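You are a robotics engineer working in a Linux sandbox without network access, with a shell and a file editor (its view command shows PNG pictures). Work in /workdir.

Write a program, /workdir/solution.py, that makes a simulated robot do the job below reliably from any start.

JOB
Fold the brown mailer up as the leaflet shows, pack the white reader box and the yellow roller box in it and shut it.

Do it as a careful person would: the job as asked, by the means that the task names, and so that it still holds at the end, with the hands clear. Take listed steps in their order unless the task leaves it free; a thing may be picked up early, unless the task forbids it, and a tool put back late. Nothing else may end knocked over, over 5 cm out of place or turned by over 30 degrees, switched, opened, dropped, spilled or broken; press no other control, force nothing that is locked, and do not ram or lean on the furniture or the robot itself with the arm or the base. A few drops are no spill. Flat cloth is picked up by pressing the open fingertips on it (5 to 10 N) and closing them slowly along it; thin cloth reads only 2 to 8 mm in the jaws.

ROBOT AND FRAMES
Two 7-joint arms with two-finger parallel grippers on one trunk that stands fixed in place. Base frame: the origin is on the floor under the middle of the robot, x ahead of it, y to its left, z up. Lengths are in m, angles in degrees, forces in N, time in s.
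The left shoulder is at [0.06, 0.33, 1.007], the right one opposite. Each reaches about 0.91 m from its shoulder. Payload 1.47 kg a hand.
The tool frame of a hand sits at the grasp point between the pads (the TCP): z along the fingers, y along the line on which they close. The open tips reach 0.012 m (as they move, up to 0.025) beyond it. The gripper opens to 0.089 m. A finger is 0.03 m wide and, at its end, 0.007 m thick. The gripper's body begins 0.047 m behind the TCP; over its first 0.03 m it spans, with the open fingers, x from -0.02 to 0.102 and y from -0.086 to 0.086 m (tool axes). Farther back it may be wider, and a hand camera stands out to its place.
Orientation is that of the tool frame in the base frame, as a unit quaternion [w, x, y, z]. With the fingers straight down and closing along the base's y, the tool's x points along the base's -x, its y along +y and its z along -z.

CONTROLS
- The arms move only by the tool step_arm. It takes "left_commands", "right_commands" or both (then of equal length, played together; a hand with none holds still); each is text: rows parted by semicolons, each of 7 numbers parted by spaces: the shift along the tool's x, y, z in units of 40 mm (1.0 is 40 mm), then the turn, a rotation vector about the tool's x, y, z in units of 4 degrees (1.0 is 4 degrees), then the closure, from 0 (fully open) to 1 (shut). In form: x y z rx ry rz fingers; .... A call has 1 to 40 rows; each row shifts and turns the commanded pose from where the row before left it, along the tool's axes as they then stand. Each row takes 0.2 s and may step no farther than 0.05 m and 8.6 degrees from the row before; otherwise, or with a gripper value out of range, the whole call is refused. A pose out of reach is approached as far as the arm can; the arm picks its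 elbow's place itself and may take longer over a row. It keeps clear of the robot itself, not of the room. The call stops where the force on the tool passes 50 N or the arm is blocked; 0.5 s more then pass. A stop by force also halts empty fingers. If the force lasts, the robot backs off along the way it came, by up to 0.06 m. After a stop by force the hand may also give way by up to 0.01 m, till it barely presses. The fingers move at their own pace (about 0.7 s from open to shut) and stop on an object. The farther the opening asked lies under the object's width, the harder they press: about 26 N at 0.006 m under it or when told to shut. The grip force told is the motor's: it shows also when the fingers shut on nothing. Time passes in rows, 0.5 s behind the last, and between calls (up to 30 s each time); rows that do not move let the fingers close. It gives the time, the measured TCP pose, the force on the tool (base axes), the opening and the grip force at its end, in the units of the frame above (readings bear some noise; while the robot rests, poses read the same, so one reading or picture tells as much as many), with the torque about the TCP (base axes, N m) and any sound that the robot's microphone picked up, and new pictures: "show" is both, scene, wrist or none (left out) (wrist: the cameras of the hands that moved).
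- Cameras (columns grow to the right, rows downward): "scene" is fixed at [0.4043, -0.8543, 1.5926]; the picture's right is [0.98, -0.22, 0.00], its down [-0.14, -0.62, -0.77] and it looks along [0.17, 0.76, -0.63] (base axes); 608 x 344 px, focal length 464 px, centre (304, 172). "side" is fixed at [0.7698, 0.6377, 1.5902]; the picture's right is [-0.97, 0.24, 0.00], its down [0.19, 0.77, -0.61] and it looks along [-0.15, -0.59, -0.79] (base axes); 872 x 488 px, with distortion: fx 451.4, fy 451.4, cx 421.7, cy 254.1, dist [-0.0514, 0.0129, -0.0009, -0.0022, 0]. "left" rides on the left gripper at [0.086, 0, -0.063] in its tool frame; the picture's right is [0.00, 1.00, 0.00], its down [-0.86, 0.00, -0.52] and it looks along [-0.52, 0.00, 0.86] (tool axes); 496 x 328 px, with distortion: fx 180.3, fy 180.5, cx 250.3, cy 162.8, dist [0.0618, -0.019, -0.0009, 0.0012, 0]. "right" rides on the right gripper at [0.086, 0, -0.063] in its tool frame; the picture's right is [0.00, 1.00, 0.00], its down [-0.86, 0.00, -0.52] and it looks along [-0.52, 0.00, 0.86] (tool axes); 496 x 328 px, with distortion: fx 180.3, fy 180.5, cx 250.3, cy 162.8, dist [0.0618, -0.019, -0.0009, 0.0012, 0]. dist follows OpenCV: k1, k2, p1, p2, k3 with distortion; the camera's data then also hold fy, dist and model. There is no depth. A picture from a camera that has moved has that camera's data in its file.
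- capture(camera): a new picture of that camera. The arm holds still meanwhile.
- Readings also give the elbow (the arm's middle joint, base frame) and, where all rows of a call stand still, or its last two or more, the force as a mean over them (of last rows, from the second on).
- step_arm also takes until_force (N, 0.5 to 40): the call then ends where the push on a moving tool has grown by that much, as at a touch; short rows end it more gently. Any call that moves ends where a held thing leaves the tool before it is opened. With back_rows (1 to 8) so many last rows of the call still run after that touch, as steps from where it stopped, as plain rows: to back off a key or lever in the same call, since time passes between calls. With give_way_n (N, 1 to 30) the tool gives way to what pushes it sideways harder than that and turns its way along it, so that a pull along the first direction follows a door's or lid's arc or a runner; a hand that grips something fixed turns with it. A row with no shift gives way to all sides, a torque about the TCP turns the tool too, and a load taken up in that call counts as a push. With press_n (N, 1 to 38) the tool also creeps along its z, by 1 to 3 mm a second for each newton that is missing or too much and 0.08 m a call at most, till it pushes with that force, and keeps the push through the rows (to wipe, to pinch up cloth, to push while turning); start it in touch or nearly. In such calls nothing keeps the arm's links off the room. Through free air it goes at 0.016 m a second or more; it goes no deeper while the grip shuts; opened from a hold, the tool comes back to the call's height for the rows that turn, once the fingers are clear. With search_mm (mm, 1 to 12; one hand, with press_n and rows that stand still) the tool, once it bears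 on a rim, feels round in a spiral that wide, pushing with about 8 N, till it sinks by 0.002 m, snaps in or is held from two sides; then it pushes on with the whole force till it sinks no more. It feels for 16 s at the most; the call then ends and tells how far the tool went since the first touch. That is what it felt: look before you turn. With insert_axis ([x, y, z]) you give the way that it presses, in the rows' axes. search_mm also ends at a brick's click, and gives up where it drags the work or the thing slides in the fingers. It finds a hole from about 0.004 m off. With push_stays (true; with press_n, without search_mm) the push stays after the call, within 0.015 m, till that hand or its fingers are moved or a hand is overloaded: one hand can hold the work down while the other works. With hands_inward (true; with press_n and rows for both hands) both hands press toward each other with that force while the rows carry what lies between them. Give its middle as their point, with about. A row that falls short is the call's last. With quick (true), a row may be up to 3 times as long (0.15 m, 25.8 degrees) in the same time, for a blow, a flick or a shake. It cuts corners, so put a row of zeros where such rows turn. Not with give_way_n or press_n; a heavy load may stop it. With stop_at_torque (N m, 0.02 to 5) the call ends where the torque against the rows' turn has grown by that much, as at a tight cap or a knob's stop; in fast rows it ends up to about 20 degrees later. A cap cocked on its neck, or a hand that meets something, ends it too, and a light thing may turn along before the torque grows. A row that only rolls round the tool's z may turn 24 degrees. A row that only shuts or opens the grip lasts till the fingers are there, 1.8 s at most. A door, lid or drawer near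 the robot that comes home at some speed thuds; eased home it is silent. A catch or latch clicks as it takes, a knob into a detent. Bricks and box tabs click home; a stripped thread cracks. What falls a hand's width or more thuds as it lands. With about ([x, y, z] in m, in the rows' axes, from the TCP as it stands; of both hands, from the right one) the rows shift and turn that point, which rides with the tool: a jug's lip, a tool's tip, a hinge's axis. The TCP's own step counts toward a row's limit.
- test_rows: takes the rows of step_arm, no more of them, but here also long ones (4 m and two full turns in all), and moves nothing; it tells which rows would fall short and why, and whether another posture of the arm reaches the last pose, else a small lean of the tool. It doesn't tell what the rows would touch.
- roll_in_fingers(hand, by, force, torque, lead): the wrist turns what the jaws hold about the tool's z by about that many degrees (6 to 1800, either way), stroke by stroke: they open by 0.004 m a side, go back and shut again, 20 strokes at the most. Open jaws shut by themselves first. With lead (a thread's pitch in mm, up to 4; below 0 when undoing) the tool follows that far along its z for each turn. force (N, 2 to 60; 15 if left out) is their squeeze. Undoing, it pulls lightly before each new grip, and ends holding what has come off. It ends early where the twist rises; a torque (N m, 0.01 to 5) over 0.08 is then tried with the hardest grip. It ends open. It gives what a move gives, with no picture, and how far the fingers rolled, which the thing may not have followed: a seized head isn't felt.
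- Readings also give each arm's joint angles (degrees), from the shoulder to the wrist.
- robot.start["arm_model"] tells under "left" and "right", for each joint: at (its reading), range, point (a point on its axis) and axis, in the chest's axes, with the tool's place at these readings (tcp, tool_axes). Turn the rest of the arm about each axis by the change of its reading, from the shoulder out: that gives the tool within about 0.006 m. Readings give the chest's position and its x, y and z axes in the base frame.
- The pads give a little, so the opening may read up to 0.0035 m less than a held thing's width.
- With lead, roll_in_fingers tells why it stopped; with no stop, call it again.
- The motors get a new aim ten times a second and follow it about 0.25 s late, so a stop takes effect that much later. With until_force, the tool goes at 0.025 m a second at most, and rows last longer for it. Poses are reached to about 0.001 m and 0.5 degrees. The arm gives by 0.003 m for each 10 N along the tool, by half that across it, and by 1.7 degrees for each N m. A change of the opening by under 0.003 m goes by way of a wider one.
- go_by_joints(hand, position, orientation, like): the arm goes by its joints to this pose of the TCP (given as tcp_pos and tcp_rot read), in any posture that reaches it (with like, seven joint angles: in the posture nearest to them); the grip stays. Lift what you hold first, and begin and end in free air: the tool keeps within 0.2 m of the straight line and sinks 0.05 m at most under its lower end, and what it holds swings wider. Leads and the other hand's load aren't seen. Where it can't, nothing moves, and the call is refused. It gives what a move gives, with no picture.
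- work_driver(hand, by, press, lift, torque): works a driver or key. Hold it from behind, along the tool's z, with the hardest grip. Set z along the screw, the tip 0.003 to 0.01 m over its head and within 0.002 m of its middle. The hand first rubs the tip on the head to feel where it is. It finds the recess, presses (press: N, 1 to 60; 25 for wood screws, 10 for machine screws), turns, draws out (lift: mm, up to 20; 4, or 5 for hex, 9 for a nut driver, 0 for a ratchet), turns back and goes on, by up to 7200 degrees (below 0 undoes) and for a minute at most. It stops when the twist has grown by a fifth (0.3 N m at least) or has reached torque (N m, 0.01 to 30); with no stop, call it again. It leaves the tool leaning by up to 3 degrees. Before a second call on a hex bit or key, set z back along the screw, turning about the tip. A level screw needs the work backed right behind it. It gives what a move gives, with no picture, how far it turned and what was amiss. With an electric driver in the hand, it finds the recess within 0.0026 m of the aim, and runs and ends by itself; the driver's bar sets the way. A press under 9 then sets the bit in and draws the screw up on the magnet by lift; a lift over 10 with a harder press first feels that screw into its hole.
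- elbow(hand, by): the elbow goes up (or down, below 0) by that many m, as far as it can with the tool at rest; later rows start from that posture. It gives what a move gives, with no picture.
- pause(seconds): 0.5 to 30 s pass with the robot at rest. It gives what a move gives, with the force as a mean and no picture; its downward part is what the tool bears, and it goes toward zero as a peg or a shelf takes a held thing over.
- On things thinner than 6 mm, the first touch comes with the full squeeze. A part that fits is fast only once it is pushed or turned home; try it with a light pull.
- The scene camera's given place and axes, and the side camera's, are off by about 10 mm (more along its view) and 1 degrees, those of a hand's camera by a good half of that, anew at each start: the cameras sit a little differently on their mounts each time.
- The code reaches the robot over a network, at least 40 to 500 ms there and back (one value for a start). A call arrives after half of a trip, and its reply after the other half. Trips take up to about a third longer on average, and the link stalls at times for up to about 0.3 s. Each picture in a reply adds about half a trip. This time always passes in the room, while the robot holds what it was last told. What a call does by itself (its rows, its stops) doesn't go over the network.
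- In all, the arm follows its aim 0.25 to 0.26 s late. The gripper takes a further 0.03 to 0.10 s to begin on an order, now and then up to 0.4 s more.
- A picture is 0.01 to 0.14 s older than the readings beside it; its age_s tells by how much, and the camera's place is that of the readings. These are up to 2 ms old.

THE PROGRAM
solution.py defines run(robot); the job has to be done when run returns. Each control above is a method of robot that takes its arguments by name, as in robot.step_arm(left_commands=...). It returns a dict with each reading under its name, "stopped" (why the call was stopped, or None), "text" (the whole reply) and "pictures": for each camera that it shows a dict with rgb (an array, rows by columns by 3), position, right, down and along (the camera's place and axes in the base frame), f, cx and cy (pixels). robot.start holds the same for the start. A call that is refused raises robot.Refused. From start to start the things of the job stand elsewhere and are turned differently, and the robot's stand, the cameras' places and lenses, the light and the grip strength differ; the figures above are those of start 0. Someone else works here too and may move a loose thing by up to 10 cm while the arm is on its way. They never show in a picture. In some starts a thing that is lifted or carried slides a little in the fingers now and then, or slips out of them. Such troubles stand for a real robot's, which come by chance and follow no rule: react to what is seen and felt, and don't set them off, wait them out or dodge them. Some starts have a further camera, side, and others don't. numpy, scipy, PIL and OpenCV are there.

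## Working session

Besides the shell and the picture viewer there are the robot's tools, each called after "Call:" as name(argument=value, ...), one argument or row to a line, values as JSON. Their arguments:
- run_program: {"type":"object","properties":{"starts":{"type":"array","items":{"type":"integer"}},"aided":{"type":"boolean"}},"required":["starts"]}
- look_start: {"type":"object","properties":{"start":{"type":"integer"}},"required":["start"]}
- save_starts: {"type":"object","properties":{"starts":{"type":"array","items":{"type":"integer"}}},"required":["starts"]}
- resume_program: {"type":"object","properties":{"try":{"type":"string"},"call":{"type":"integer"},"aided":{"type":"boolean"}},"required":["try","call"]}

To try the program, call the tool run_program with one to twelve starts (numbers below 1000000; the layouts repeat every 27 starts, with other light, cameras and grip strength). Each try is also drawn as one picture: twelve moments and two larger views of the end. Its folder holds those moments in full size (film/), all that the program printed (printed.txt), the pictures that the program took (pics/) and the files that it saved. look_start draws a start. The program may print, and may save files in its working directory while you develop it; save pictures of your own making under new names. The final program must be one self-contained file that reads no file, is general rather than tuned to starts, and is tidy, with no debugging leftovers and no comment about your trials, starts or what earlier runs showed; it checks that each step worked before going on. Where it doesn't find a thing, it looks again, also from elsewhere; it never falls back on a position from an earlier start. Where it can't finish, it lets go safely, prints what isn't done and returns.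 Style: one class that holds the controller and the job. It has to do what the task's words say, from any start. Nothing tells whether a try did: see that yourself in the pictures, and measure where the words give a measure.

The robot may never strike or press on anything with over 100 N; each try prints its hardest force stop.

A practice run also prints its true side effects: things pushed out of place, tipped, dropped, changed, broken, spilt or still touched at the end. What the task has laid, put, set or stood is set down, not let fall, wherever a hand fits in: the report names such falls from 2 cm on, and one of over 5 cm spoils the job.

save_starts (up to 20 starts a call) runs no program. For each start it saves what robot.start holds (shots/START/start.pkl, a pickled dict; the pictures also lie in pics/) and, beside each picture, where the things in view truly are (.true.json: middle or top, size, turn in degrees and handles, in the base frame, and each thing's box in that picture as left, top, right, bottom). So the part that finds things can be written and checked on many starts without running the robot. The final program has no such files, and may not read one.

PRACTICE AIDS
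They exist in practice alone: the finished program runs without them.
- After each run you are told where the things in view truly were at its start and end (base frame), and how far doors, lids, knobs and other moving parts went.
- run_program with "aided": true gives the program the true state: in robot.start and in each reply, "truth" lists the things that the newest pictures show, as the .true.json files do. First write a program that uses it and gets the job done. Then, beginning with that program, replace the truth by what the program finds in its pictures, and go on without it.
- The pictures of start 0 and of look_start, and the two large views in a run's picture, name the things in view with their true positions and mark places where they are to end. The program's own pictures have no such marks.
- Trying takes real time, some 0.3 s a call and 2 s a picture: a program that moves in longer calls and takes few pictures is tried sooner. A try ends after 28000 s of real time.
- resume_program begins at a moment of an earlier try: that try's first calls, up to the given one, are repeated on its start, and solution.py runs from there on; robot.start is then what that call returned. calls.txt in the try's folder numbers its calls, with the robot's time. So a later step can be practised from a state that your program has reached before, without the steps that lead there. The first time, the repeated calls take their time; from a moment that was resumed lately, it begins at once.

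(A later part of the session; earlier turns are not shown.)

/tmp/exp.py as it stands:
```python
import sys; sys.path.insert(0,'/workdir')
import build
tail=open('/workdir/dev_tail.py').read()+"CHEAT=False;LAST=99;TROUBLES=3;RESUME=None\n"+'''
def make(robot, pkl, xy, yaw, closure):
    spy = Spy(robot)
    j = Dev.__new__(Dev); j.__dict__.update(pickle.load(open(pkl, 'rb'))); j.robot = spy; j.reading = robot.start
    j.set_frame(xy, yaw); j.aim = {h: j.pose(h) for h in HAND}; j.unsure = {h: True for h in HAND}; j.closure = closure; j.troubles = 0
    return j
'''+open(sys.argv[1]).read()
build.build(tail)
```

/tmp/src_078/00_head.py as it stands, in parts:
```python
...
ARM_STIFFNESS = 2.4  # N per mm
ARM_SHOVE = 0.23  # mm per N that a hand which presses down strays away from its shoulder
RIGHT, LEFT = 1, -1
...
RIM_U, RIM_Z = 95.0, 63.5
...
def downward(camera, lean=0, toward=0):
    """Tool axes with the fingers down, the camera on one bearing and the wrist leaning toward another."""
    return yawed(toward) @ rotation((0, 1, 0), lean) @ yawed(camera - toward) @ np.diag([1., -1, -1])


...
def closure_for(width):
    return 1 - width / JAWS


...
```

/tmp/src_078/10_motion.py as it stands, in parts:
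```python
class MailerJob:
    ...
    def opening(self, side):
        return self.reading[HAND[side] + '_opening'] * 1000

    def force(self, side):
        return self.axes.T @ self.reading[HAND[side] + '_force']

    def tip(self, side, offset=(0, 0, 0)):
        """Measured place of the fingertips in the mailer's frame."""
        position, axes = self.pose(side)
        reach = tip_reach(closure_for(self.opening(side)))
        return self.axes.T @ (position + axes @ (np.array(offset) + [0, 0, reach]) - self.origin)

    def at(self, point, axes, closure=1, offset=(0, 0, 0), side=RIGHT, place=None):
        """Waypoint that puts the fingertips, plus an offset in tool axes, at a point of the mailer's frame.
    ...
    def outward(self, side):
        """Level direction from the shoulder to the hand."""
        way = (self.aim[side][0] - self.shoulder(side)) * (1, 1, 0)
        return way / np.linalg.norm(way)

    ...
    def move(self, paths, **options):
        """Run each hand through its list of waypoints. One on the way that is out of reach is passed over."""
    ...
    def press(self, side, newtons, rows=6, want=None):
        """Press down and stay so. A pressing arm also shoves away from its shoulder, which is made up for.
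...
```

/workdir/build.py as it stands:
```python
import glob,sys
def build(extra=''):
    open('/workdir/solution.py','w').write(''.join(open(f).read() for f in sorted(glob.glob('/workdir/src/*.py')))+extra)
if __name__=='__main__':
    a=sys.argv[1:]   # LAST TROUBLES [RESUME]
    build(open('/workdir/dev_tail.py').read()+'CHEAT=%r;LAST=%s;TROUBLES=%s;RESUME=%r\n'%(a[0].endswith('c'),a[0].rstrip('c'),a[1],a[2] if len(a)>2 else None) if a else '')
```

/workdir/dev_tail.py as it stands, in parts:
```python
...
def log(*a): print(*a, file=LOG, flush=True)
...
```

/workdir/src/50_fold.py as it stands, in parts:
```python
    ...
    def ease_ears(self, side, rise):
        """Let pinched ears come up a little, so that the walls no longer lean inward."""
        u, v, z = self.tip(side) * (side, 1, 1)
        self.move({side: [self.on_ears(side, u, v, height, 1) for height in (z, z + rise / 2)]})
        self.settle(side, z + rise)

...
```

Call:
resume_program(
  try="079_start3005",
  call=217,
  aided=true,
)

```text
start 3005: the program ran to its end; ended at 400 s after 10 calls; force stops 0; side effects: spares is still touched; spares left front ear is still touched; spares left back ear is still touched; spares right inner is still touched; spares left side is still touched; picture: runs/088_start3005/film.png
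truly, at the start (base frame, m): brown mailer middle [0.346, -0.018, 0.741], turned -106.0 degrees; white reader box middle [0.62, -0.309, 0.749], turned -151.0 degrees; brown mailer inside top [0.349, -0.019, 0.743], turned -106.0 degrees; yellow roller box middle [0.616, 0.249, 0.749], turned 117.0 degrees; brown mailer left inner wall middle [0.4, 0.171, 0.741], turned to 0.0 degrees (shut 90.0, open 0.0); spare printer module middle [0.439, 0.268, 0.756], turned -81.0 degrees; brown mailer left wall top middle [0.39, 0.139, 0.741], turned to 0.0 degrees (shut 90.0, open 0.0); brown mailer left outer wall middle [0.381, 0.106, 0.741], turned to -0.0 degrees (shut 90.0, open 0.0); brown mailer left back ear middle [0.461, 0.074, 0.741], turned to 0.0 degrees (shut 90.0, open 0.0); brown mailer left front ear middle [0.296, 0.121, 0.741], turned to -0.0 degrees (shut 90.0, open 0.0); brown mailer left lid wing middle [0.542, 0.04, 0.741], turned to 0.0 degrees (shut 90.0, open 0.0); red keypad box middle [0.305, 0.319, 0.749], turned -91.0 degrees; green display box middle [0.356, -0.305, 0.749], turned -52.0 degrees; brown mailer right back ear middle [0.395, -0.157, 0.741], turned to 0.0 degrees (shut 90.0, open 0.0); blue battery middle [0.515, -0.232, 0.749], turned -92.0 degrees; brown mailer back wall middle [0.429, -0.042, 0.741], turned to -0.0 degrees (shut 90.0, open 0.0)
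truly, at the end (base frame, m): brown mailer middle [0.382, -0.015, 0.741], turned -90.0 degrees; white reader box middle [0.62, -0.309, 0.749], turned -151.0 degrees; brown mailer inside top [0.386, -0.015, 0.743], turned -90.0 degrees; yellow roller box middle [0.616, 0.249, 0.749], turned 117.0 degrees; brown mailer left back ear middle [0.415, 0.079, 0.771], turned to 91.1 degrees (shut 90.0, open 0.0); brown mailer left front ear middle [0.344, 0.08, 0.776], turned to 89.9 degrees (shut 90.0, open 0.0); brown mailer left outer wall middle [0.383, 0.113, 0.75], turned to 16.5 degrees (shut 90.0, open 0.0); brown mailer right inner wall middle [0.382, -0.112, 0.807], turned to 70.7 degrees (shut 90.0, open 0.0); brown mailer right wall top middle [0.381, -0.142, 0.798], turned to 38.0 degrees (shut 90.0, open 0.0); brown mailer right front ear middle [0.342, -0.114, 0.776], turned to 79.9 degrees (shut 90.0, open 0.0); brown mailer left wall top middle [0.384, 0.145, 0.76], turned to 1.0 degrees (shut 90.0, open 0.0); brown mailer right outer wall middle [0.381, -0.128, 0.768], turned to 60.9 degrees (shut 90.0, open 0.0); brown mailer right back ear middle [0.413, -0.111, 0.771], turned to 87.2 degrees (shut 90.0, open 0.0); brown mailer right lid wing middle [0.44, -0.125, 0.858], turned to 0.2 degrees (shut 90.0, open 0.0); brown mailer left inner wall middle [0.384, 0.177, 0.77], turned to 1.1 degrees (shut 90.0, open 0.0); brown mailer left lid wing middle [0.442, 0.094, 0.858], turned to -1.0 degrees (shut 90.0, open 0.0)
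truly, parts that move: brown mailer left inner wall turns from 90 (shut) to 0 (open) degrees: 0 at the start, 0 to 1.1 on the way, 1.1 at the end; brown mailer left wall top turns from 90 (shut) to 0 (open) degrees: 0 at the start, 0 to 1 on the way, 1 at the end; brown mailer left outer wall turns from 90 (shut) to 0 (open) degrees: -0 at the start, -0 to 18 on the way, 16.5 at the end; brown mailer left back ear turns from 90 (shut) to 0 (open) degrees: 0 at the start, 0 to 91.4 on the way, 91.1 at the end; brown mailer left front ear turns from 90 (shut) to 0 (open) degrees: -0 at the start, -0 to 91.4 on the way, 89.9 at the end; brown mailer left lid wing turns from 90 (shut) to 0 (open) degrees: 0 at the start, -1 to 0 on the way, -1 at the end; brown mailer right back ear turns from 90 (shut) to 0 (open) degrees: 0 at the start, 0 to 89.7 on the way, 87.2 at the end; brown mailer back wall turns from 90 (shut) to 0 (open) degrees: -0 at the start, -0 to 90.5 on the way, 89.6 at the end
A 0 [ 95.4 -29.8  16. ] [ 3.6 -7.1 36.6] 9.5
B 0 [ 95.4 -29.6  15.8] [ 2.8 -6.  34. ] 9.5
C 0 [ 95.6 -32.   17.1] [ 2.1 -3.4 34. ] 9.5
C 0 [ 95.6 -31.4  16.4] [ 1.2 -3.6 33.3] 9.5
C 0 [ 95.8 -31.8  15.7] [ 0.9 -3.  34.2] 9.5
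```

```bash
cd /workdir; cat runs/088_start3005/log.txt | cut -c1-300; echo; grep -n "latch\|roll_side" runs/082_start3005/log.txt | cut -c1-260 | head -30
```

```text
 379.5 run:1800 R [ 95.2 -30.1  18.1] 10 F[-0.6 -1.5 -0.2] L [-93.7   2.1   5.5] 3 F[-1.1 -1.5 20.9] G28,25 lfe91 riw114 row90 lbe91 rwt66 low18 rbe90 lwt1 liw1 fw91 llw-1 bw90
 382.1 run:1801 R [ 95.4 -29.8  16. ] 10 F[ 3.6 -7.1 36.6] L [-93.7   2.2   5.5] 3 F[-0.1 -2.  22.3] G28,25 lfe91 riw112 row90 lbe91 low18 rwt68 rbe90 lwt1 liw1 fw91 llw-1 bw90
 383.6 run:1803 R [ 95.4 -29.6  15.8] 10 F[ 2.8 -6.  34. ] L [-93.5   2.2   4.7] 9 F[-0.6 -1.5 21.6] G27,0 lfe91 riw111 row90 lbe91 rwt69 low16 rbe90 lwt1 liw1 fw91 llw-1 bw90
 385.8 run:1806 R [ 95.2 -32.1  20.7] 10 F[-3.  -0.3  0.6] L [-93.4   2.3   4.6] 9 F[-0.8 -0.3 18.7] G29,0 lfe91 lbe91 riw114 row90 rwt66 low16 rbe90 lwt1 liw1 fw91 llw-1 bw90
 388.4 run:1807 R [ 95.6 -32.   17.1] 10 F[ 2.1 -3.4 34. ] L [-93.5   2.3   4.6] 9 F[-0.6 -2.  20.3] G28,0 lfe91 lbe91 riw112 row90 low16 rwt68 rbe90 lwt1 liw1 fw91 llw-1 bw90
 390.6 run:1806 R [ 95.2 -31.7  20.6] 10 F[-2.1  0.3 -0.6] L [-93.6   2.3   4.6] 9 F[ 1.   0.1 18.7] G28,0 lfe91 riw114 lbe91 row90 rwt66 low16 rbe90 lwt1 liw1 fw91 llw-1 bw90
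 393.3 run:1807 R [ 95.6 -31.4  16.4] 10 F[ 1.2 -3.6 33.3] L [-93.6   2.4   4.6] 9 F[-0.8  0.7 21. ] G28,0 lfe91 riw112 lbe91 row90 low16 rwt68 rbe90 lwt1 liw1 fw91 llw-1 bw90
 395.6 run:1806 R [ 95.2 -31.8  19.8] 10 F[-2.2 -0.9 -0.4] L [-93.6   2.4   4.7] 9 F[ 0.5 -1.4 18.6] G28,1 lfe91 riw115 lbe91 row90 low16 rwt65 rbe90 lwt1 liw1 fw91 llw-1 bw90
 398.2 run:1807 R [ 95.8 -31.8  15.7] 10 F[ 0.9 -3.  34.2] L [-93.6   2.4   4.6] 9 F[-1.1  0.5 20.5] G28,0 lfe91 riw112 lbe91 row90 low16 rwt68 rbe90 lwt1 liw1 fw91 llw-1 bw90
 400.2 run:1810 R [ 94.3 -30.   72.8] 22 F[-0.3  0.5  0.6] L [-93.6   2.5   4.6] 9 F[-0.9 -0.8 21.5] G0,0 lbe91 lfe90 low16 riw71 rwt38 lwt1 row61 rbe87 liw1 llw-1 bw90 fw76

167: 317.6 roll_side:1295 R [200.1 -30.1 210.3] 22 F[ 0.7  0.4 -0.1] L [-93.5   0.4   5.1] 4 F[-1.2 -0.2 20.6] G0,25 lfe93 lbe92 low25 lwt1 liw1 fw91 llw1 bw89 lid-1 riw1 rfe85
168: 319.2 roll_side:1296 R [249.6 -30.  130.2] 0 F[ 0.3  0.2 -0.2] L [-93.4   0.3   5.1] 4 F[-0.9 -0.6 21.3] G22,25 lfe93 lbe92 low25 lwt1 liw1 fw91 llw1 bw89 riw1 lid-1 rwt1
169:  LOOK roll_side:1297 q0.92 err [-0.6  0.3] -0.3 at 382 -15 -90.3 tilt 0 *row32/ lbe90/92
170: 321.1 roll_side:1299 R [234.8 -30.3  60.7] 0 F[-0.7 -0.2  0. ] L [-92.5   0.1   5.1] 4 F[-0.5  0.7 20.4] G23,25 lfe93 lbe92 low25 lwt1 liw1 fw91 llw1 bw89 riw1 lid-1 rwt1 row31
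171: 329.0 roll_side:1300 R [110.5 -30.1 106.9] 0 F[ 0.8  0.7 -0.4] L [-92.5   0.1   5.1] 4 F[-1.8 -0.4 20.5] G22,24 lfe93 lbe92 low25 riw4 lwt1 rwt4 liw1 rfe89 row88 fw91 llw1
172: 331.4 roll_side:1304 R [ 78.6 -30.2  89.1] 0 F[3.  0.2 1. ] L [-92.5   0.1   5.1] 4 F[-1.4  0.9 20.2] G23,25 lfe93 lbe92 low25 riw13 rwt35 lwt1 rfe90 row90 liw1 rbe90 fw91
173: 334.1 roll_side:1304 R [ 88.2 -30.6  63.9] 65 F[-0.2 -0.1  1.4] L [-92.5  -0.    5.1] 4 F[-0.7 -0.4 21.2] G0,25 lfe93 lbe92 low25 rwt84 riw10 rfe89 row87 lwt1 rbe89 liw1 fw91
174: 336.3 roll_side:1304 R [ 81.4 -31.   13.7] 38 F[-1.2  0.6  0. ] L [-92.6   0.    5.1] 4 F[-1.4 -0.2 20.3] G1,25 rfe90 lfe93 riw50 lbe92 row90 low25 rwt99 lwt1 rbe90 fw91 liw1 llw1 
176: 337.2 roll_side:1304 R [ 81.7 -29.6  11.4] 38 F[-0.9 -1.8  0.9] L [-92.6   0.    5.1] 4 F[-0.3  0.2 19.7] G0,25 rfe90 lfe93 riw51 lbe92 row90 low25 rwt99 lwt1 rbe90 fw91 liw1 llw1
177: 339.0 roll_side:1304 R [ 94.9 -29.7  17.8] 11 F[-1.4  0.1 -3.4] L [-92.6   0.    5.1] 4 F[-4.2 -1.7 22.8] G5,26 rfe90 lfe93 riw109 row90 lbe93 low25 rwt69 rbe90 lwt1 liw1 fw91 llw1
178: 340.2 latch:1319 R [ 95.6 -30.   17.9] 10 F[ 0.5 -1.6 -3.6] L [-92.4   0.    5. ] 4 F[-3.9 -1.5 23.5] G28,25 rfe90 lfe93 riw110 row90 lbe92 low25 rwt70 rbe90 lwt1 liw1 fw91 llw1
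179: 342.9 latch:1322 R [ 96.1 -29.7  11.9] 10 F[ 5.9 -5.9 34.5] L [-92.5   0.1   5. ] 4 F[-1.9  1.8 21.8] G28,26 rfe90 lfe93 riw100 row90 lbe92 low25 rwt80 rbe90 lwt1 liw1 fw91 llw1 
181: 344.7 latch:1323 R [ 97.  -30.8  73. ] 23 F[-0.3 -0.8  0.4] L [-92.4   0.1   5. ] 4 F[-1.7  0.4 21.7] G0,25 lfe93 lbe92 low25 rwt80 lwt1 rfe90 riw99 row90 rbe90 liw1 fw91
182: 345.9 latch:1329 R [ 96.2 -40.5 123. ] 23 F[ 0.6 -0.4 -0.2] L [-92.4   0.1   5. ] 4 F[-1.7  0.2 21.5] G0,25 lfe93 lbe92 low25 lwt1 rwt80 liw1 fw91 llw1 bw89 rfe90 riw99
183: 348.3 latch:1330 R [198.2 -30.  209.8] 23 F[-0.2  0.6  0.2] L [-92.4   0.1   5. ] 4 F[-0.6 -1.9 23.9] G0,25 lfe93 lbe92 low25 lwt1 liw1 fw91 llw1 bw89 lid-1 riw99 rfe90
190: 360.3 roll_side:1295 R [ 94.5 -22.5  39.4] 10 F[ 2.  -4.8 23.5] L [-200.1  -30.   210.9] 22 F[ 0.3 -0.1 -0.3] G28,0 rwt81 rfe90 riw100 row90 rbe90 fw90 bw88 lid-1 llw1 liw1
191: 362.2 roll_side:1295 R [ 94.5 -22.5  39.4] 10 F[ 1.8 -4.3 21. ] L [-200.1  -30.3  210.5] 22 F[ 0.2 -0.   0.1] G28,0 rwt81 rfe90 riw100 row90 rbe90 fw90 bw88 lid-1 llw1 liw1
192: 363.9 roll_side:1296 R [ 94.5 -22.5  39.3] 10 F[ 0.5  0.7 15.3] L [-249.1  -30.4  129. ] 0 F[0.  1.  0.8] G27,20 rwt81 rfe90 riw100 row90 rbe90 fw90 liw1 bw88 lid-1 lwt1
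193:  LOOK roll_side:1297 q0.92 err [-0.4 -0.5] 0.4 at 382 -16 -89.6 tilt 0 rwt85/81 riw95/100 *low30/
194: 365.7 roll_side:1299 R [ 95.4 -23.   39.3] 10 F[ 1.1 -3.9 21.6] L [-237.1  -30.5   55.8] 0 F[-0.9  0.4  0. ] G28,20 rwt81 rfe90 riw100 row90 rbe90 fw90 liw1 bw88 lid-1 lwt1
195: 373.8 roll_side:1300 R [ 95.4 -22.7  39.2] 10 F[ 0.9 -1.3 19. ] L [-109.   -29.4  107.3] 0 F[-0.7  0.   0.4] G28,20 rwt81 rfe90 riw99 row90 liw4 rbe90 lwt4 llw1 lfe89 low88 fw90
196: 376.2 roll_side:1304 R [ 95.4 -22.6  39.3] 10 F[ 1.3 -2.9 19.3] L [-77.8 -29.6  89.4] 0 F[-2.8  0.7  1.4] G28,21 rwt81 rfe90 liw13 riw99 row90 lwt34 rbe90 lfe90 low90 llw1 fw90 lbe90
197: 378.9 roll_side:1304 R [ 95.2 -22.6  39.2] 10 F[ 0.9 -1.7 18.7] L [-87.4 -29.3  63.7] 65 F[0.2 0.2 2.7] G28,1 rwt81 rfe90 lwt84 riw99 row90 liw10 lfe89 low87 rbe90 lbe89 llw1 fw90
198: 380.9 roll_side:1304 R [ 95.4 -22.3  39.1] 10 F[-0.2 -1.4 16.7] L [-80.8 -29.6  11.7] 38 F[-0.4  0.4  1.7] G27,1 lfe90 rwt81 liw50 rfe90 low90 riw99 lwt99 row90 lbe90 rbe90 fw90
199: 382.7 roll_side:1304 R [ 95.8 -22.3  38.9] 10 F[ 1.8 -1.5 17.8] L [-93.5 -29.7  18.1] 12 F[ 2.5  1.2 -1.9] G27,4 lfe90 rwt82 liw107 low90 rfe90 lwt70 riw99 row90 lbe90 rbe90 fw90
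200: 384.0 latch:1319 R [ 95.3 -22.2  38.9] 10 F[ 1.4 -1.3 14.8] L [-95.4 -29.4  17.8] 10 F[ 2.2 -0.7 -3.3] G28,28 lfe90 rwt82 liw107 low90 rfe90 lwt73 riw99 row90 lbe90 rbe90 fw90
201: 386.6 latch:1322 R [ 94.7 -22.   38.6] 10 F[-0.2 -0.5 18.9] L [-95.7 -28.7  11.7] 10 F[-4.6 -5.4 32.8] G28,28 lfe90 rwt82 rfe90 liw100 low90 lwt80 riw99 row90 lbe90 rbe90 fw90
202: 388.4 latch:1323 R [ 94.9 -22.   38.5] 10 F[ 0.1 -0.5 21.8] L [-96.7 -33.5  71. ] 22 F[ 0.8 -0.1 -0.2] G27,0 rwt82 rfe90 riw99 row90 lwt80 lfe90 rbe90 liw99 low90 lbe90 llw1 fw90 
204: 389.6 latch:1329 R [ 95.  -21.9  38.5] 10 F[ 0.5  0.5 16.4] L [-96.3 -42.1 122.7] 22 F[0.8 0.6 0. ] G28,0 rwt82 rfe90 riw99 row90 rbe90 lwt80 fw90 llw1 lfe90 liw99 low90
205: 391.3 latch:1330 R [ 95.  -21.9  38.5] 10 F[-0.2 -1.  17.6] L [-199.6  -27.8  210.4] 22 F[ 0.9 -0.4 -0.6] G28,0 rwt82 rfe90 riw99 row90 rbe90 fw90 bw88 lid-1 llw1 liw99 lwt80
```

```bash
cd /workdir; cat > /tmp/e1.py <<'EOF'
def run(robot):
    j = make(robot, '/workdir/runs/082_start3005/stage9.pkl', (381.5, -14.5), -90.6, {RIGHT: closure_for(10), LEFT: 1})
    j.aim[LEFT] = (j.aim[LEFT][0] - (0, 0, 20.5 / ARM_STIFFNESS) - ARM_SHOVE * 20.5 * j.outward(LEFT), j.aim[LEFT][1])
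    j.clicks = 0; side = RIGHT
    def above(z, closure):
        return j.at((RIM_U, -30, z), downward(-90), closure, side=side)
    j.move({side: [above(20, 1)] * 2})
    j.press(side, 34, 10)
    print('A', j.clicks, j.tip(side), j.force(side), j.opening(side))
    j.move({side: [above(16, 1), above(16, 0.83), above(16, 0.83), above(16, 0.83), above(20, 0.83)]})
    j.ease_ears(LEFT, 3)
    print('B', j.clicks, j.tip(side), j.force(side), j.opening(side))
    for k in range(2):
        j.move({side: [above(20, 1)] * 3})
        j.press(side, 34, 10)
        print('C', j.clicks, j.tip(side), j.force(side), j.opening(side))
        if j.clicks >= 2: break
        j.move({side: [above(16, 1), above(16, 0.83), above(16, 0.83), above(16, 0.83), above(20, 0.83)]})
        j.ease_ears(LEFT, 2)
    j.move({side: [above(20, j.closure[side]), above(20, 0.75), above(20, 0.75), above(75, 0.75)]})
EOF
python /tmp/exp.py /tmp/e1.py
```

```text
(no output)
```

Call:
resume_program(
  try="079_start3005",
  call=217,
  aided=true,
)

```text
start 3005: the program ran to its end; ended at 405 s after 18 calls; force stops 0; side effects: spares left front ear is still touched; spares left back ear is still touched; spares right inner is still touched; spares left side is still touched; picture: runs/089_start3005/film.png
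truly, at the start (base frame, m): brown mailer middle [0.346, -0.018, 0.741], turned -106.0 degrees; white reader box middle [0.62, -0.309, 0.749], turned -151.0 degrees; brown mailer inside top [0.349, -0.019, 0.743], turned -106.0 degrees; yellow roller box middle [0.616, 0.249, 0.749], turned 117.0 degrees; brown mailer left inner wall middle [0.4, 0.171, 0.741], turned to 0.0 degrees (shut 90.0, open 0.0); spare printer module middle [0.439, 0.268, 0.756], turned -81.0 degrees; brown mailer left wall top middle [0.39, 0.139, 0.741], turned to 0.0 degrees (shut 90.0, open 0.0); brown mailer left outer wall middle [0.381, 0.106, 0.741], turned to -0.0 degrees (shut 90.0, open 0.0); brown mailer left back ear middle [0.461, 0.074, 0.741], turned to 0.0 degrees (shut 90.0, open 0.0); brown mailer left front ear middle [0.296, 0.121, 0.741], turned to -0.0 degrees (shut 90.0, open 0.0); brown mailer left lid wing middle [0.542, 0.04, 0.741], turned to 0.0 degrees (shut 90.0, open 0.0); red keypad box middle [0.305, 0.319, 0.749], turned -91.0 degrees; green display box middle [0.356, -0.305, 0.749], turned -52.0 degrees; brown mailer right back ear middle [0.395, -0.157, 0.741], turned to 0.0 degrees (shut 90.0, open 0.0); blue battery middle [0.515, -0.232, 0.749], turned -92.0 degrees; brown mailer back wall middle [0.429, -0.042, 0.741], turned to -0.0 degrees (shut 90.0, open 0.0)
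truly, at the end (base frame, m): brown mailer middle [0.382, -0.016, 0.747], turned -91.0 degrees; white reader box middle [0.62, -0.309, 0.749], turned -151.0 degrees; brown mailer inside top [0.386, -0.016, 0.748], turned -91.0 degrees; yellow roller box middle [0.616, 0.249, 0.749], turned 117.0 degrees; brown mailer left front ear middle [0.352, 0.079, 0.777], turned to 89.8 degrees (shut 90.0, open 0.0); brown mailer left back ear middle [0.415, 0.078, 0.777], turned to 89.8 degrees (shut 90.0, open 0.0); brown mailer left outer wall middle [0.384, 0.111, 0.759], turned to 19.5 degrees (shut 90.0, open 0.0); brown mailer right inner wall middle [0.38, -0.115, 0.811], turned to 72.0 degrees (shut 90.0, open 0.0); brown mailer right wall top middle [0.38, -0.145, 0.802], turned to 37.6 degrees (shut 90.0, open 0.0); brown mailer left wall top middle [0.385, 0.143, 0.77], turned to 1.0 degrees (shut 90.0, open 0.0); brown mailer right front ear middle [0.349, -0.112, 0.775], turned to 87.5 degrees (shut 90.0, open 0.0); brown mailer right outer wall middle [0.38, -0.13, 0.772], turned to 60.7 degrees (shut 90.0, open 0.0); brown mailer right back ear middle [0.412, -0.113, 0.775], turned to 87.1 degrees (shut 90.0, open 0.0); brown mailer right lid wing middle [0.438, -0.128, 0.862], turned to 0.2 degrees (shut 90.0, open 0.0); brown mailer left inner wall middle [0.385, 0.173, 0.783], turned to 1.1 degrees (shut 90.0, open 0.0); brown mailer left lid wing middle [0.442, 0.091, 0.865], turned to -1.0 degrees (shut 90.0, open 0.0)
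truly, parts that move: brown mailer left inner wall turns from 90 (shut) to 0 (open) degrees: 0 at the start, 0 to 1.1 on the way, 1.1 at the end; brown mailer left wall top turns from 90 (shut) to 0 (open) degrees: 0 at the start, 0 to 1 on the way, 1 at the end; brown mailer left outer wall turns from 90 (shut) to 0 (open) degrees: -0 at the start, -0 to 19.5 on the way, 19.5 at the end; brown mailer left back ear turns from 90 (shut) to 0 (open) degrees: 0 at the start, 0 to 91.1 on the way, 89.8 at the end; brown mailer left front ear turns from 90 (shut) to 0 (open) degrees: -0 at the start, -0 to 91.2 on the way, 89.8 at the end; brown mailer left lid wing turns from 90 (shut) to 0 (open) degrees: 0 at the start, -1 to 0 on the way, -1 at the end; brown mailer right back ear turns from 90 (shut) to 0 (open) degrees: 0 at the start, 0 to 89.8 on the way, 87.1 at the end; brown mailer back wall turns from 90 (shut) to 0 (open) degrees: -0 at the start, -0 to 90.5 on the way, 89.4 at the end
A 0 [ 95.4 -29.8  16. ] [ 3.6 -7.1 36.6] 9.5
B 0 [ 95.7 -32.2  17.9] [-0.2 -0.7  0.8] 15.8
C 0 [ 95.4 -31.4  17. ] [ 0.7 -2.6 30.3] 9.1
C 0 [ 94.3 -29.5  13. ] [ 4.6 -3.7 33.7] 9.2
```

```bash
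cd /workdir; cat runs/089_start3005/log.txt | cut -c1-300
```

```text
 379.5 run:1800 R [ 95.2 -30.1  18.1] 10 F[-0.6 -1.5 -0.2] L [-93.7   2.1   5.5] 3 F[-1.1 -1.5 20.9] G28,25 lfe91 riw114 row90 lbe91 rwt66 low18 rbe90 lwt1 liw1 fw91 llw-1 bw90
 382.1 run:1801 R [ 95.4 -29.8  16. ] 10 F[ 3.6 -7.1 36.6] L [-93.7   2.2   5.5] 3 F[-0.1 -2.  22.3] G28,25 lfe91 riw112 row90 lbe91 low18 rwt68 rbe90 lwt1 liw1 fw91 llw-1 bw90
 383.9 run:1803 R [ 95.7 -33.   17.2] 16 F[-1.8 -0.5 -1.3] L [-93.7   2.2   5.4] 3 F[-0.9 -2.9 22. ] G0,25 lfe91 lbe91 riw111 row90 low18 rwt65 rbe90 lwt1 liw1 fw91 llw-1 bw90
 385.0 ease_ears:1208 R [ 95.5 -32.3  17.8] 16 F[-1.5 -0.1  0. ] L [-93.6   2.2   5.6] 3 F[-0.3 -2.   4.4] G0,25 lfe91 lbe91 riw111 row90 low18 rwt64 rbe90 lwt1 liw1 fw91 llw-1 bw90
 385.8 ease_ears:1209 R [ 95.6 -32.4  17.8] 16 F[-1.2 -0.9  0.2] L [-94.5   1.7   6.4] 3 F[1.8 0.2 0.5] G0,25 lfe90 lbe90 riw112 row90 low18 rwt64 rbe90 lwt1 liw1 fw91 llw-1 bw90
 386.6 ease_ears:1209 R [ 95.7 -32.2  17.9] 16 F[-0.2 -0.7  0.8] L [-94.5   1.5   8.5] 3 F[ 1.4  0.  -1. ] G1,25 lfe90 lbe90 riw112 row90 low18 rwt64 lwt1 rbe90 liw1 fw91 llw-1 bw90
 388.1 run:1807 R [ 95.9 -31.8  18.1] 9 F[-1.3 -1.5 -0.1] L [-94.2   1.5   8.4] 3 F[ 1.5  1.4 -0.4] G28,25 lfe90 lbe90 riw116 row90 low18 rwt64 rbe90 lwt1 liw1 fw91 llw-1 bw90
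 390.7 run:1808 R [ 95.4 -31.4  17. ] 9 F[ 0.7 -2.6 30.3] L [-94.9   1.5   8.6] 3 F[-0.9  1.3 -1.2] G28,25 lfe90 lbe90 riw114 row90 low18 rwt66 lwt1 rbe90 liw1 fw91 llw-1 bw90
 392.7 run:1811 R [ 95.9 -31.7  16. ] 15 F[-1.1 -0.2 -1.3] L [-94.2   1.9   8.6] 3 F[ 1.1  0.7 -0.4] G0,25 lfe90 riw113 lbe90 row90 low18 rwt63 rbe90 lwt1 liw1 fw91 llw-1 bw90
 393.7 ease_ears:1208 R [ 96.1 -31.9  15.9] 15 F[-1.  -0.1 -0.4] L [-94.    2.4   9.3] 3 F[0.8 0.3 0.1] G0,25 lfe90 riw114 row90 lbe90 low18 rwt63 rbe90 lwt1 liw1 fw91 llw-1 bw90
 394.6 ease_ears:1209 R [ 96.  -31.8  16.1] 15 F[-0.7 -0.5  0.3] L [-93.9   2.2  10.4] 3 F[ 0.8  0.7 -1. ] G0,26 lfe90 riw113 row90 lbe90 low18 rwt63 rbe90 lwt1 liw1 fw91 llw-1 bw90
 395.4 ease_ears:1209 R [ 96.1 -31.8  16.1] 15 F[-0.5 -0.1  0.3] L [-93.9   2.3  10.5] 3 F[ 0.7  0.  -1.7] G1,25 lfe90 riw113 row90 lbe90 low18 rwt63 rbe90 lwt1 liw1 fw91 llw-1 bw90
 396.6 run:1807 R [ 95.9 -30.6  18.8] 9 F[ 1.7 -0.6 -0.5] L [-94.4   2.8  10.9] 3 F[-1.9  1.9  1.3] G28,26 lfe90 riw118 row90 lbe90 low18 rwt62 rbe90 lwt1 liw1 fw90 llw-1 bw90
 399.2 run:1808 R [ 94.3 -29.5  13. ] 9 F[ 4.6 -3.7 33.7] L [-95.7   2.2   9.9] 3 F[-2.6  3.  -1.5] G28,25 lfe90 riw116 lbe91 row90 low19 rwt64 rbe90 lwt1 liw1 fw90 llw-1 bw90
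 401.1 run:1811 R [ 97.3 -31.2  16.7] 16 F[-1.2 -0.1 -0.2] L [-93.4   2.8  11.3] 3 F[ 1.5 -0.2 -0.5] G0,25 lfe90 row90 riw115 lbe90 low19 rwt62 rbe90 lwt1 liw1 fw90 llw-1 bw90
 402.1 ease_ears:1208 R [ 97.5 -31.1  16.8] 15 F[-1.   0.2  1. ] L [-92.6   2.8  11.8] 3 F[ 0.8 -0.1 -0.8] G0,25 lfe90 riw115 row90 lbe90 low19 rwt62 rbe90 lwt1 liw1 fw90 llw-1 bw90
 402.9 ease_ears:1209 R [ 97.4 -31.2  16.8] 15 F[-0.6 -0.   0.2] L [-92.8   3.1  13.2] 3 F[ 0.6 -0.2 -0.5] G0,26 lfe90 riw115 row90 lbe90 low19 rwt62 rbe90 lwt1 liw1 fw90 llw-1 bw90
 404.8 run:1813 R [ 95.5 -29.9  75.9] 22 F[0.3 0.4 0.6] L [-93.1   2.9  12.9] 3 F[-0.4  0.3 -0.2] G0,25 lfe90 lbe90 low20 riw72 rwt38 lwt1 row61 rbe87 liw1 llw-1 fw90 bw89
```

```bash
cd /workdir; python - <<'EOF'
import glob,re
for f in sorted(glob.glob('runs/0[6-8]*/log.txt')):
    L=open(f).read().split('\n')
    out=[]
    for i,l in enumerate(L):
        if ' latch:' in l and ' latch:' not in L[i-1] and 'heard' not in L[i-1] and 'roll_side' in L[i-1]+L[i-2]:
            side='r' if 'lwt1 ' in l+' ' or 'lwt0' in l or 'lwt2 ' in l or 'lwt' not in l else 'l'
            seq=[]
            for k in L[i-1:i+6]:
                m=re.search(side+r'wt(-?\d+)',k)
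                if m: seq.append(m.group(1))
                elif 'click' in k: seq.append('c%d'%k.count('click'))
            fw=re.search(r'fw(\d+)',l); bw=re.search(r'bw(\d+)',l)
            out.append('%s %s fw%s bw%s'%(side,' '.join(seq),fw and fw.group(1),bw and bw.group(1)))
    if out: print(f[5:19],' | '.join(out))
EOF
```

```text
060_start31/lo r 69 69 70 41 43 44 43 fw91 bwNone | r 70 70 fw91 bwNone
060_start34/lo r 68 68 69 40 43 43 42 fw91 bwNone
060_start36/lo r 70 70 80 c2 80 80 fw91 bwNone | l 71 70 82 c2 82 82 fw91 bwNone
060_start47/lo r 69 70 81 c2 81 81 fw91 bwNone | l 69 71 81 c2 81 81 fw90 bwNone
061_start31/lo r 70 71 81 c2 81 81 fw91 bwNone | l 71 72 81 c2 81 81 fw90 bwNone
061_start34/lo r 70 71 81 c2 81 81 fw91 bwNone | l 69 71 81 c2 81 81 fw90 bwNone
061_start37/lo r 70 70 80 c2 81 81 fw91 bwNone | l 70 71 81 c2 81 81 fw91 bwNone
061_start53/lo r 69 70 81 c2 81 81 fw91 bwNone | l 69 71 82 c2 82 82 fw90 bwNone
063_start27/lo r 70 70 81 c2 81 81 fw91 bwNone | l 69 79 79 80 c2 80 fw91 bwNone
063_start32/lo r 69 71 82 c2 81 81 fw91 bwNone | l 70 71 81 c2 81 81 fw90 bwNone
063_start39/lo r 71 71 82 c2 82 82 fw90 bwNone | l 79 81 c2 82 82 82 fw89 bwNone
063_start42/lo r 70 71 80 c2 80 80 fw91 bwNone | l 70 71 81 c2 81 81 fw90 bwNone
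063_start43/lo r 70 71 76 77 78 92 c2 fw91 bwNone | l 70 71 74 76 76 94 c2 fw90 bwNone
063_start45/lo r 69 70 79 80 80 91 c2 fw91 bwNone | l 69 77 81 c2 81 81 fw90 bwNone
063_start53/lo r 69 70 80 c2 80 80 fw91 bwNone | l 70 77 80 c2 80 80 fw90 bwNone
066_start1010/ r 71 72 80 c2 81 81 fw91 bw89 | l 69 71 81 c2 81 81 fw90 bwNone
066_start1012/ r 78 78 82 c2 82 82 fw90 bwNone | l 70 70 81 c2 80 80 80 fw88 bwNone
066_start1016/ r 70 70 82 c2 82 82 fw91 bwNone | l 69 71 81 c2 82 82 fw90 bwNone
066_start1017/ r 70 70 79 80 80 94 c2 fw91 bw88 | l 70 71 80 c2 80 80 80 fw91 bwNone
066_start1018/ r 69 71 80 c2 80 80 fw91 bwNone | l 70 71 82 c2 82 82 fw90 bwNone
066_start1020/ r 69 71 80 c2 80 80 fw91 bwNone | l 69 70 82 c2 82 82 fw90 bwNone
066_start1021/ r 70 71 81 c2 82 82 fw91 bwNone | l 69 71 81 c2 81 81 fw90 bwNone
066_start1022/ r 69 71 82 c2 82 82 fw91 bwNone | l 70 70 81 c2 81 81 fw90 bwNone
066_start1023/ r 69 70 82 c2 82 82 fw91 bwNone | l 69 70 81 c2 81 81 fw91 bwNone
066_start41/lo r 70 71 81 c2 81 81 fw91 bwNone | l 70 70 76 77 77 94 c2 fw90 bwNone
067_start1000/ r 70 70 81 c2 81 81 fw91 bwNone | l 70 71 81 c2 81 81 fw90 bwNone
067_start1001/ r 70 71 81 c2 81 81 fw91 bwNone | l 71 71 80 c2 80 80 fw90 bwNone
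067_start1002/ r 69 70 80 c2 80 80 fw91 bwNone | l 70 70 81 c2 81 81 fw90 bwNone
067_start1004/ r 69 71 81 c2 81 81 fw91 bwNone | l 70 70 80 c2 81 81 fw90 bwNone
067_start1005/ r 69 70 81 c2 81 81 fw91 bwNone | l 69 71 81 c2 81 81 fw90 bwNone
067_start1007/ r 70 70 80 c2 81 81 fw91 bwNone | l 70 71 81 c2 81 81 fw90 bwNone
067_start1008/ r 69 70 80 c2 81 81 fw91 bwNone | l 69 70 80 80 c2 80 fw91 bwNone
067_start1016/ r 70 71 81 c2 81 81 fw91 bw87 | l 70 71 81 c2 81 81 fw91 bwNone
067_start1019/ r 70 71 81 c2 81 81 fw91 bw90 | l 69 79 80 81 c2 81 fw90 bwNone
067_start1024/ r 70 71 81 c2 81 81 fw91 bwNone | l 70 70 81 c2 81 81 fw90 bwNone
076_start2026/ r 69 70 82 c2 81 81 fw91 bwNone | l 69 71 82 c2 82 82 fw90 bwNone
076_start2027/ r 70 71 82 c2 82 82 fw91 bwNone | l 70 71 81 c2 81 81 fw90 bwNone
076_start2028/ r 70 70 81 c2 81 81 fw91 bwNone | l 70 71 81 c2 81 81 fw90 bwNone
076_start2031/ r 77 78 81 c2 81 81 fw91 bwNone | l 70 70 81 c2 81 81 81 fw89 bwNone
076_start2033/ r 69 71 82 c2 82 82 fw91 bwNone | l 70 70 81 c2 81 81 fw90 bwNone
076_start2034/ r 78 79 81 c2 81 81 fw91 bwNone | l 70 71 82 c2 82 82 fw90 bwNone
076_start2036/ r 71 72 81 c2 81 81 fw91 bwNone | l 69 70 81 c2 81 81 fw90 bwNone
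076_start2038/ r 70 71 82 c2 82 82 fw91 bwNone | l 69 71 78 79 79 90 c2 fw90 bwNone
076_start2039/ r 71 72 81 c2 81 81 fw91 bwNone | l 78 80 80 c2 81 81 fw90 bwNone
076_start2042/ r 80 81 c2 82 83 83 fw90 bw87 | l 70 70 81 c2 81 81 81 fw90 bwNone
078_start2040/ r 69 70 81 c2 81 81 fw91 bwNone | l 69 70 81 c2 81 81 fw90 bwNone
078_start2043/ r 69 71 81 c2 81 81 fw91 bwNone | l 70 71 81 c2 81 81 81 fw90 bwNone
078_start2044/ r 69 70 81 c2 81 81 fw91 bwNone | l 70 71 81 c2 81 81 fw91 bwNone
078_start2046/ r 71 72 81 c2 81 81 fw91 bw88 | l 69 71 81 c2 81 81 fw90 bwNone
078_start2047/ r 70 71 81 c2 81 81 fw91 bwNone | l 70 71 81 c2 81 81 fw90 bwNone
078_start2048/ r 70 70 81 c2 81 81 fw91 bwNone | l 69 72 81 c2 81 81 fw90 bwNone
078_start2049/ r 70 70 75 76 76 94 c2 fw91 bwNone | l 70 71 76 78 78 93 c2 fw91 bwNone
078_start2050/ r 70 80 85 c2 84 84 fw90 bwNone | l 70 71 81 c2 81 81 fw89 bwNone
078_start2051/ r 69 71 81 c2 81 81 fw91 bwNone | l 70 71 81 c2 82 82 fw90 bwNone
078_start2069/ r 70 70 80 c2 81 81 fw91 bwNone
082_start2997/ r 69 71 76 77 77 91 c2 fw91 bwNone | l 70 71 79 80 c2 80 fw90 bwNone
082_start3002/ r 70 70 81 c2 81 81 fw91 bwNone | l 69 71 80 c2 81 81 fw90 bwNone
082_start3003/ l 70 71 81 c2 81 81 fw90 bwNone
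082_start3005/ r 69 70 80 c2 80 80 fw91 bwNone | l 70 73 80 80 c2 80 80 fw90 bwNone
082_start3006/ r 70 71 81 c2 81 81 fw91 bwNone | l 70 72 81 c2 81 81 fw91 bwNone
082_start3007/ r 78 80 81 c2 81 81 fw90 bwNone | l 70 70 82 c2 82 82 82 fw88 bwNone
082_start3008/ r 69 70 81 c2 82 82 fw91 bwNone | l 70 71 80 c2 81 81 fw88 bwNone
082_start3009/ r 69 73 81 c2 81 81 fw91 bwNone | l 69 71 81 c2 81 81 fw90 bwNone
082_start3010/ r 70 71 82 c2 82 82 fw91 bw86 | l 69 70 83 c2 82 82 fw90 bwNone
082_start3011/ r 70 71 81 c2 81 81 fw91 bwNone | l 70 71 80 c2 81 81 81 fw90 bwNone
```

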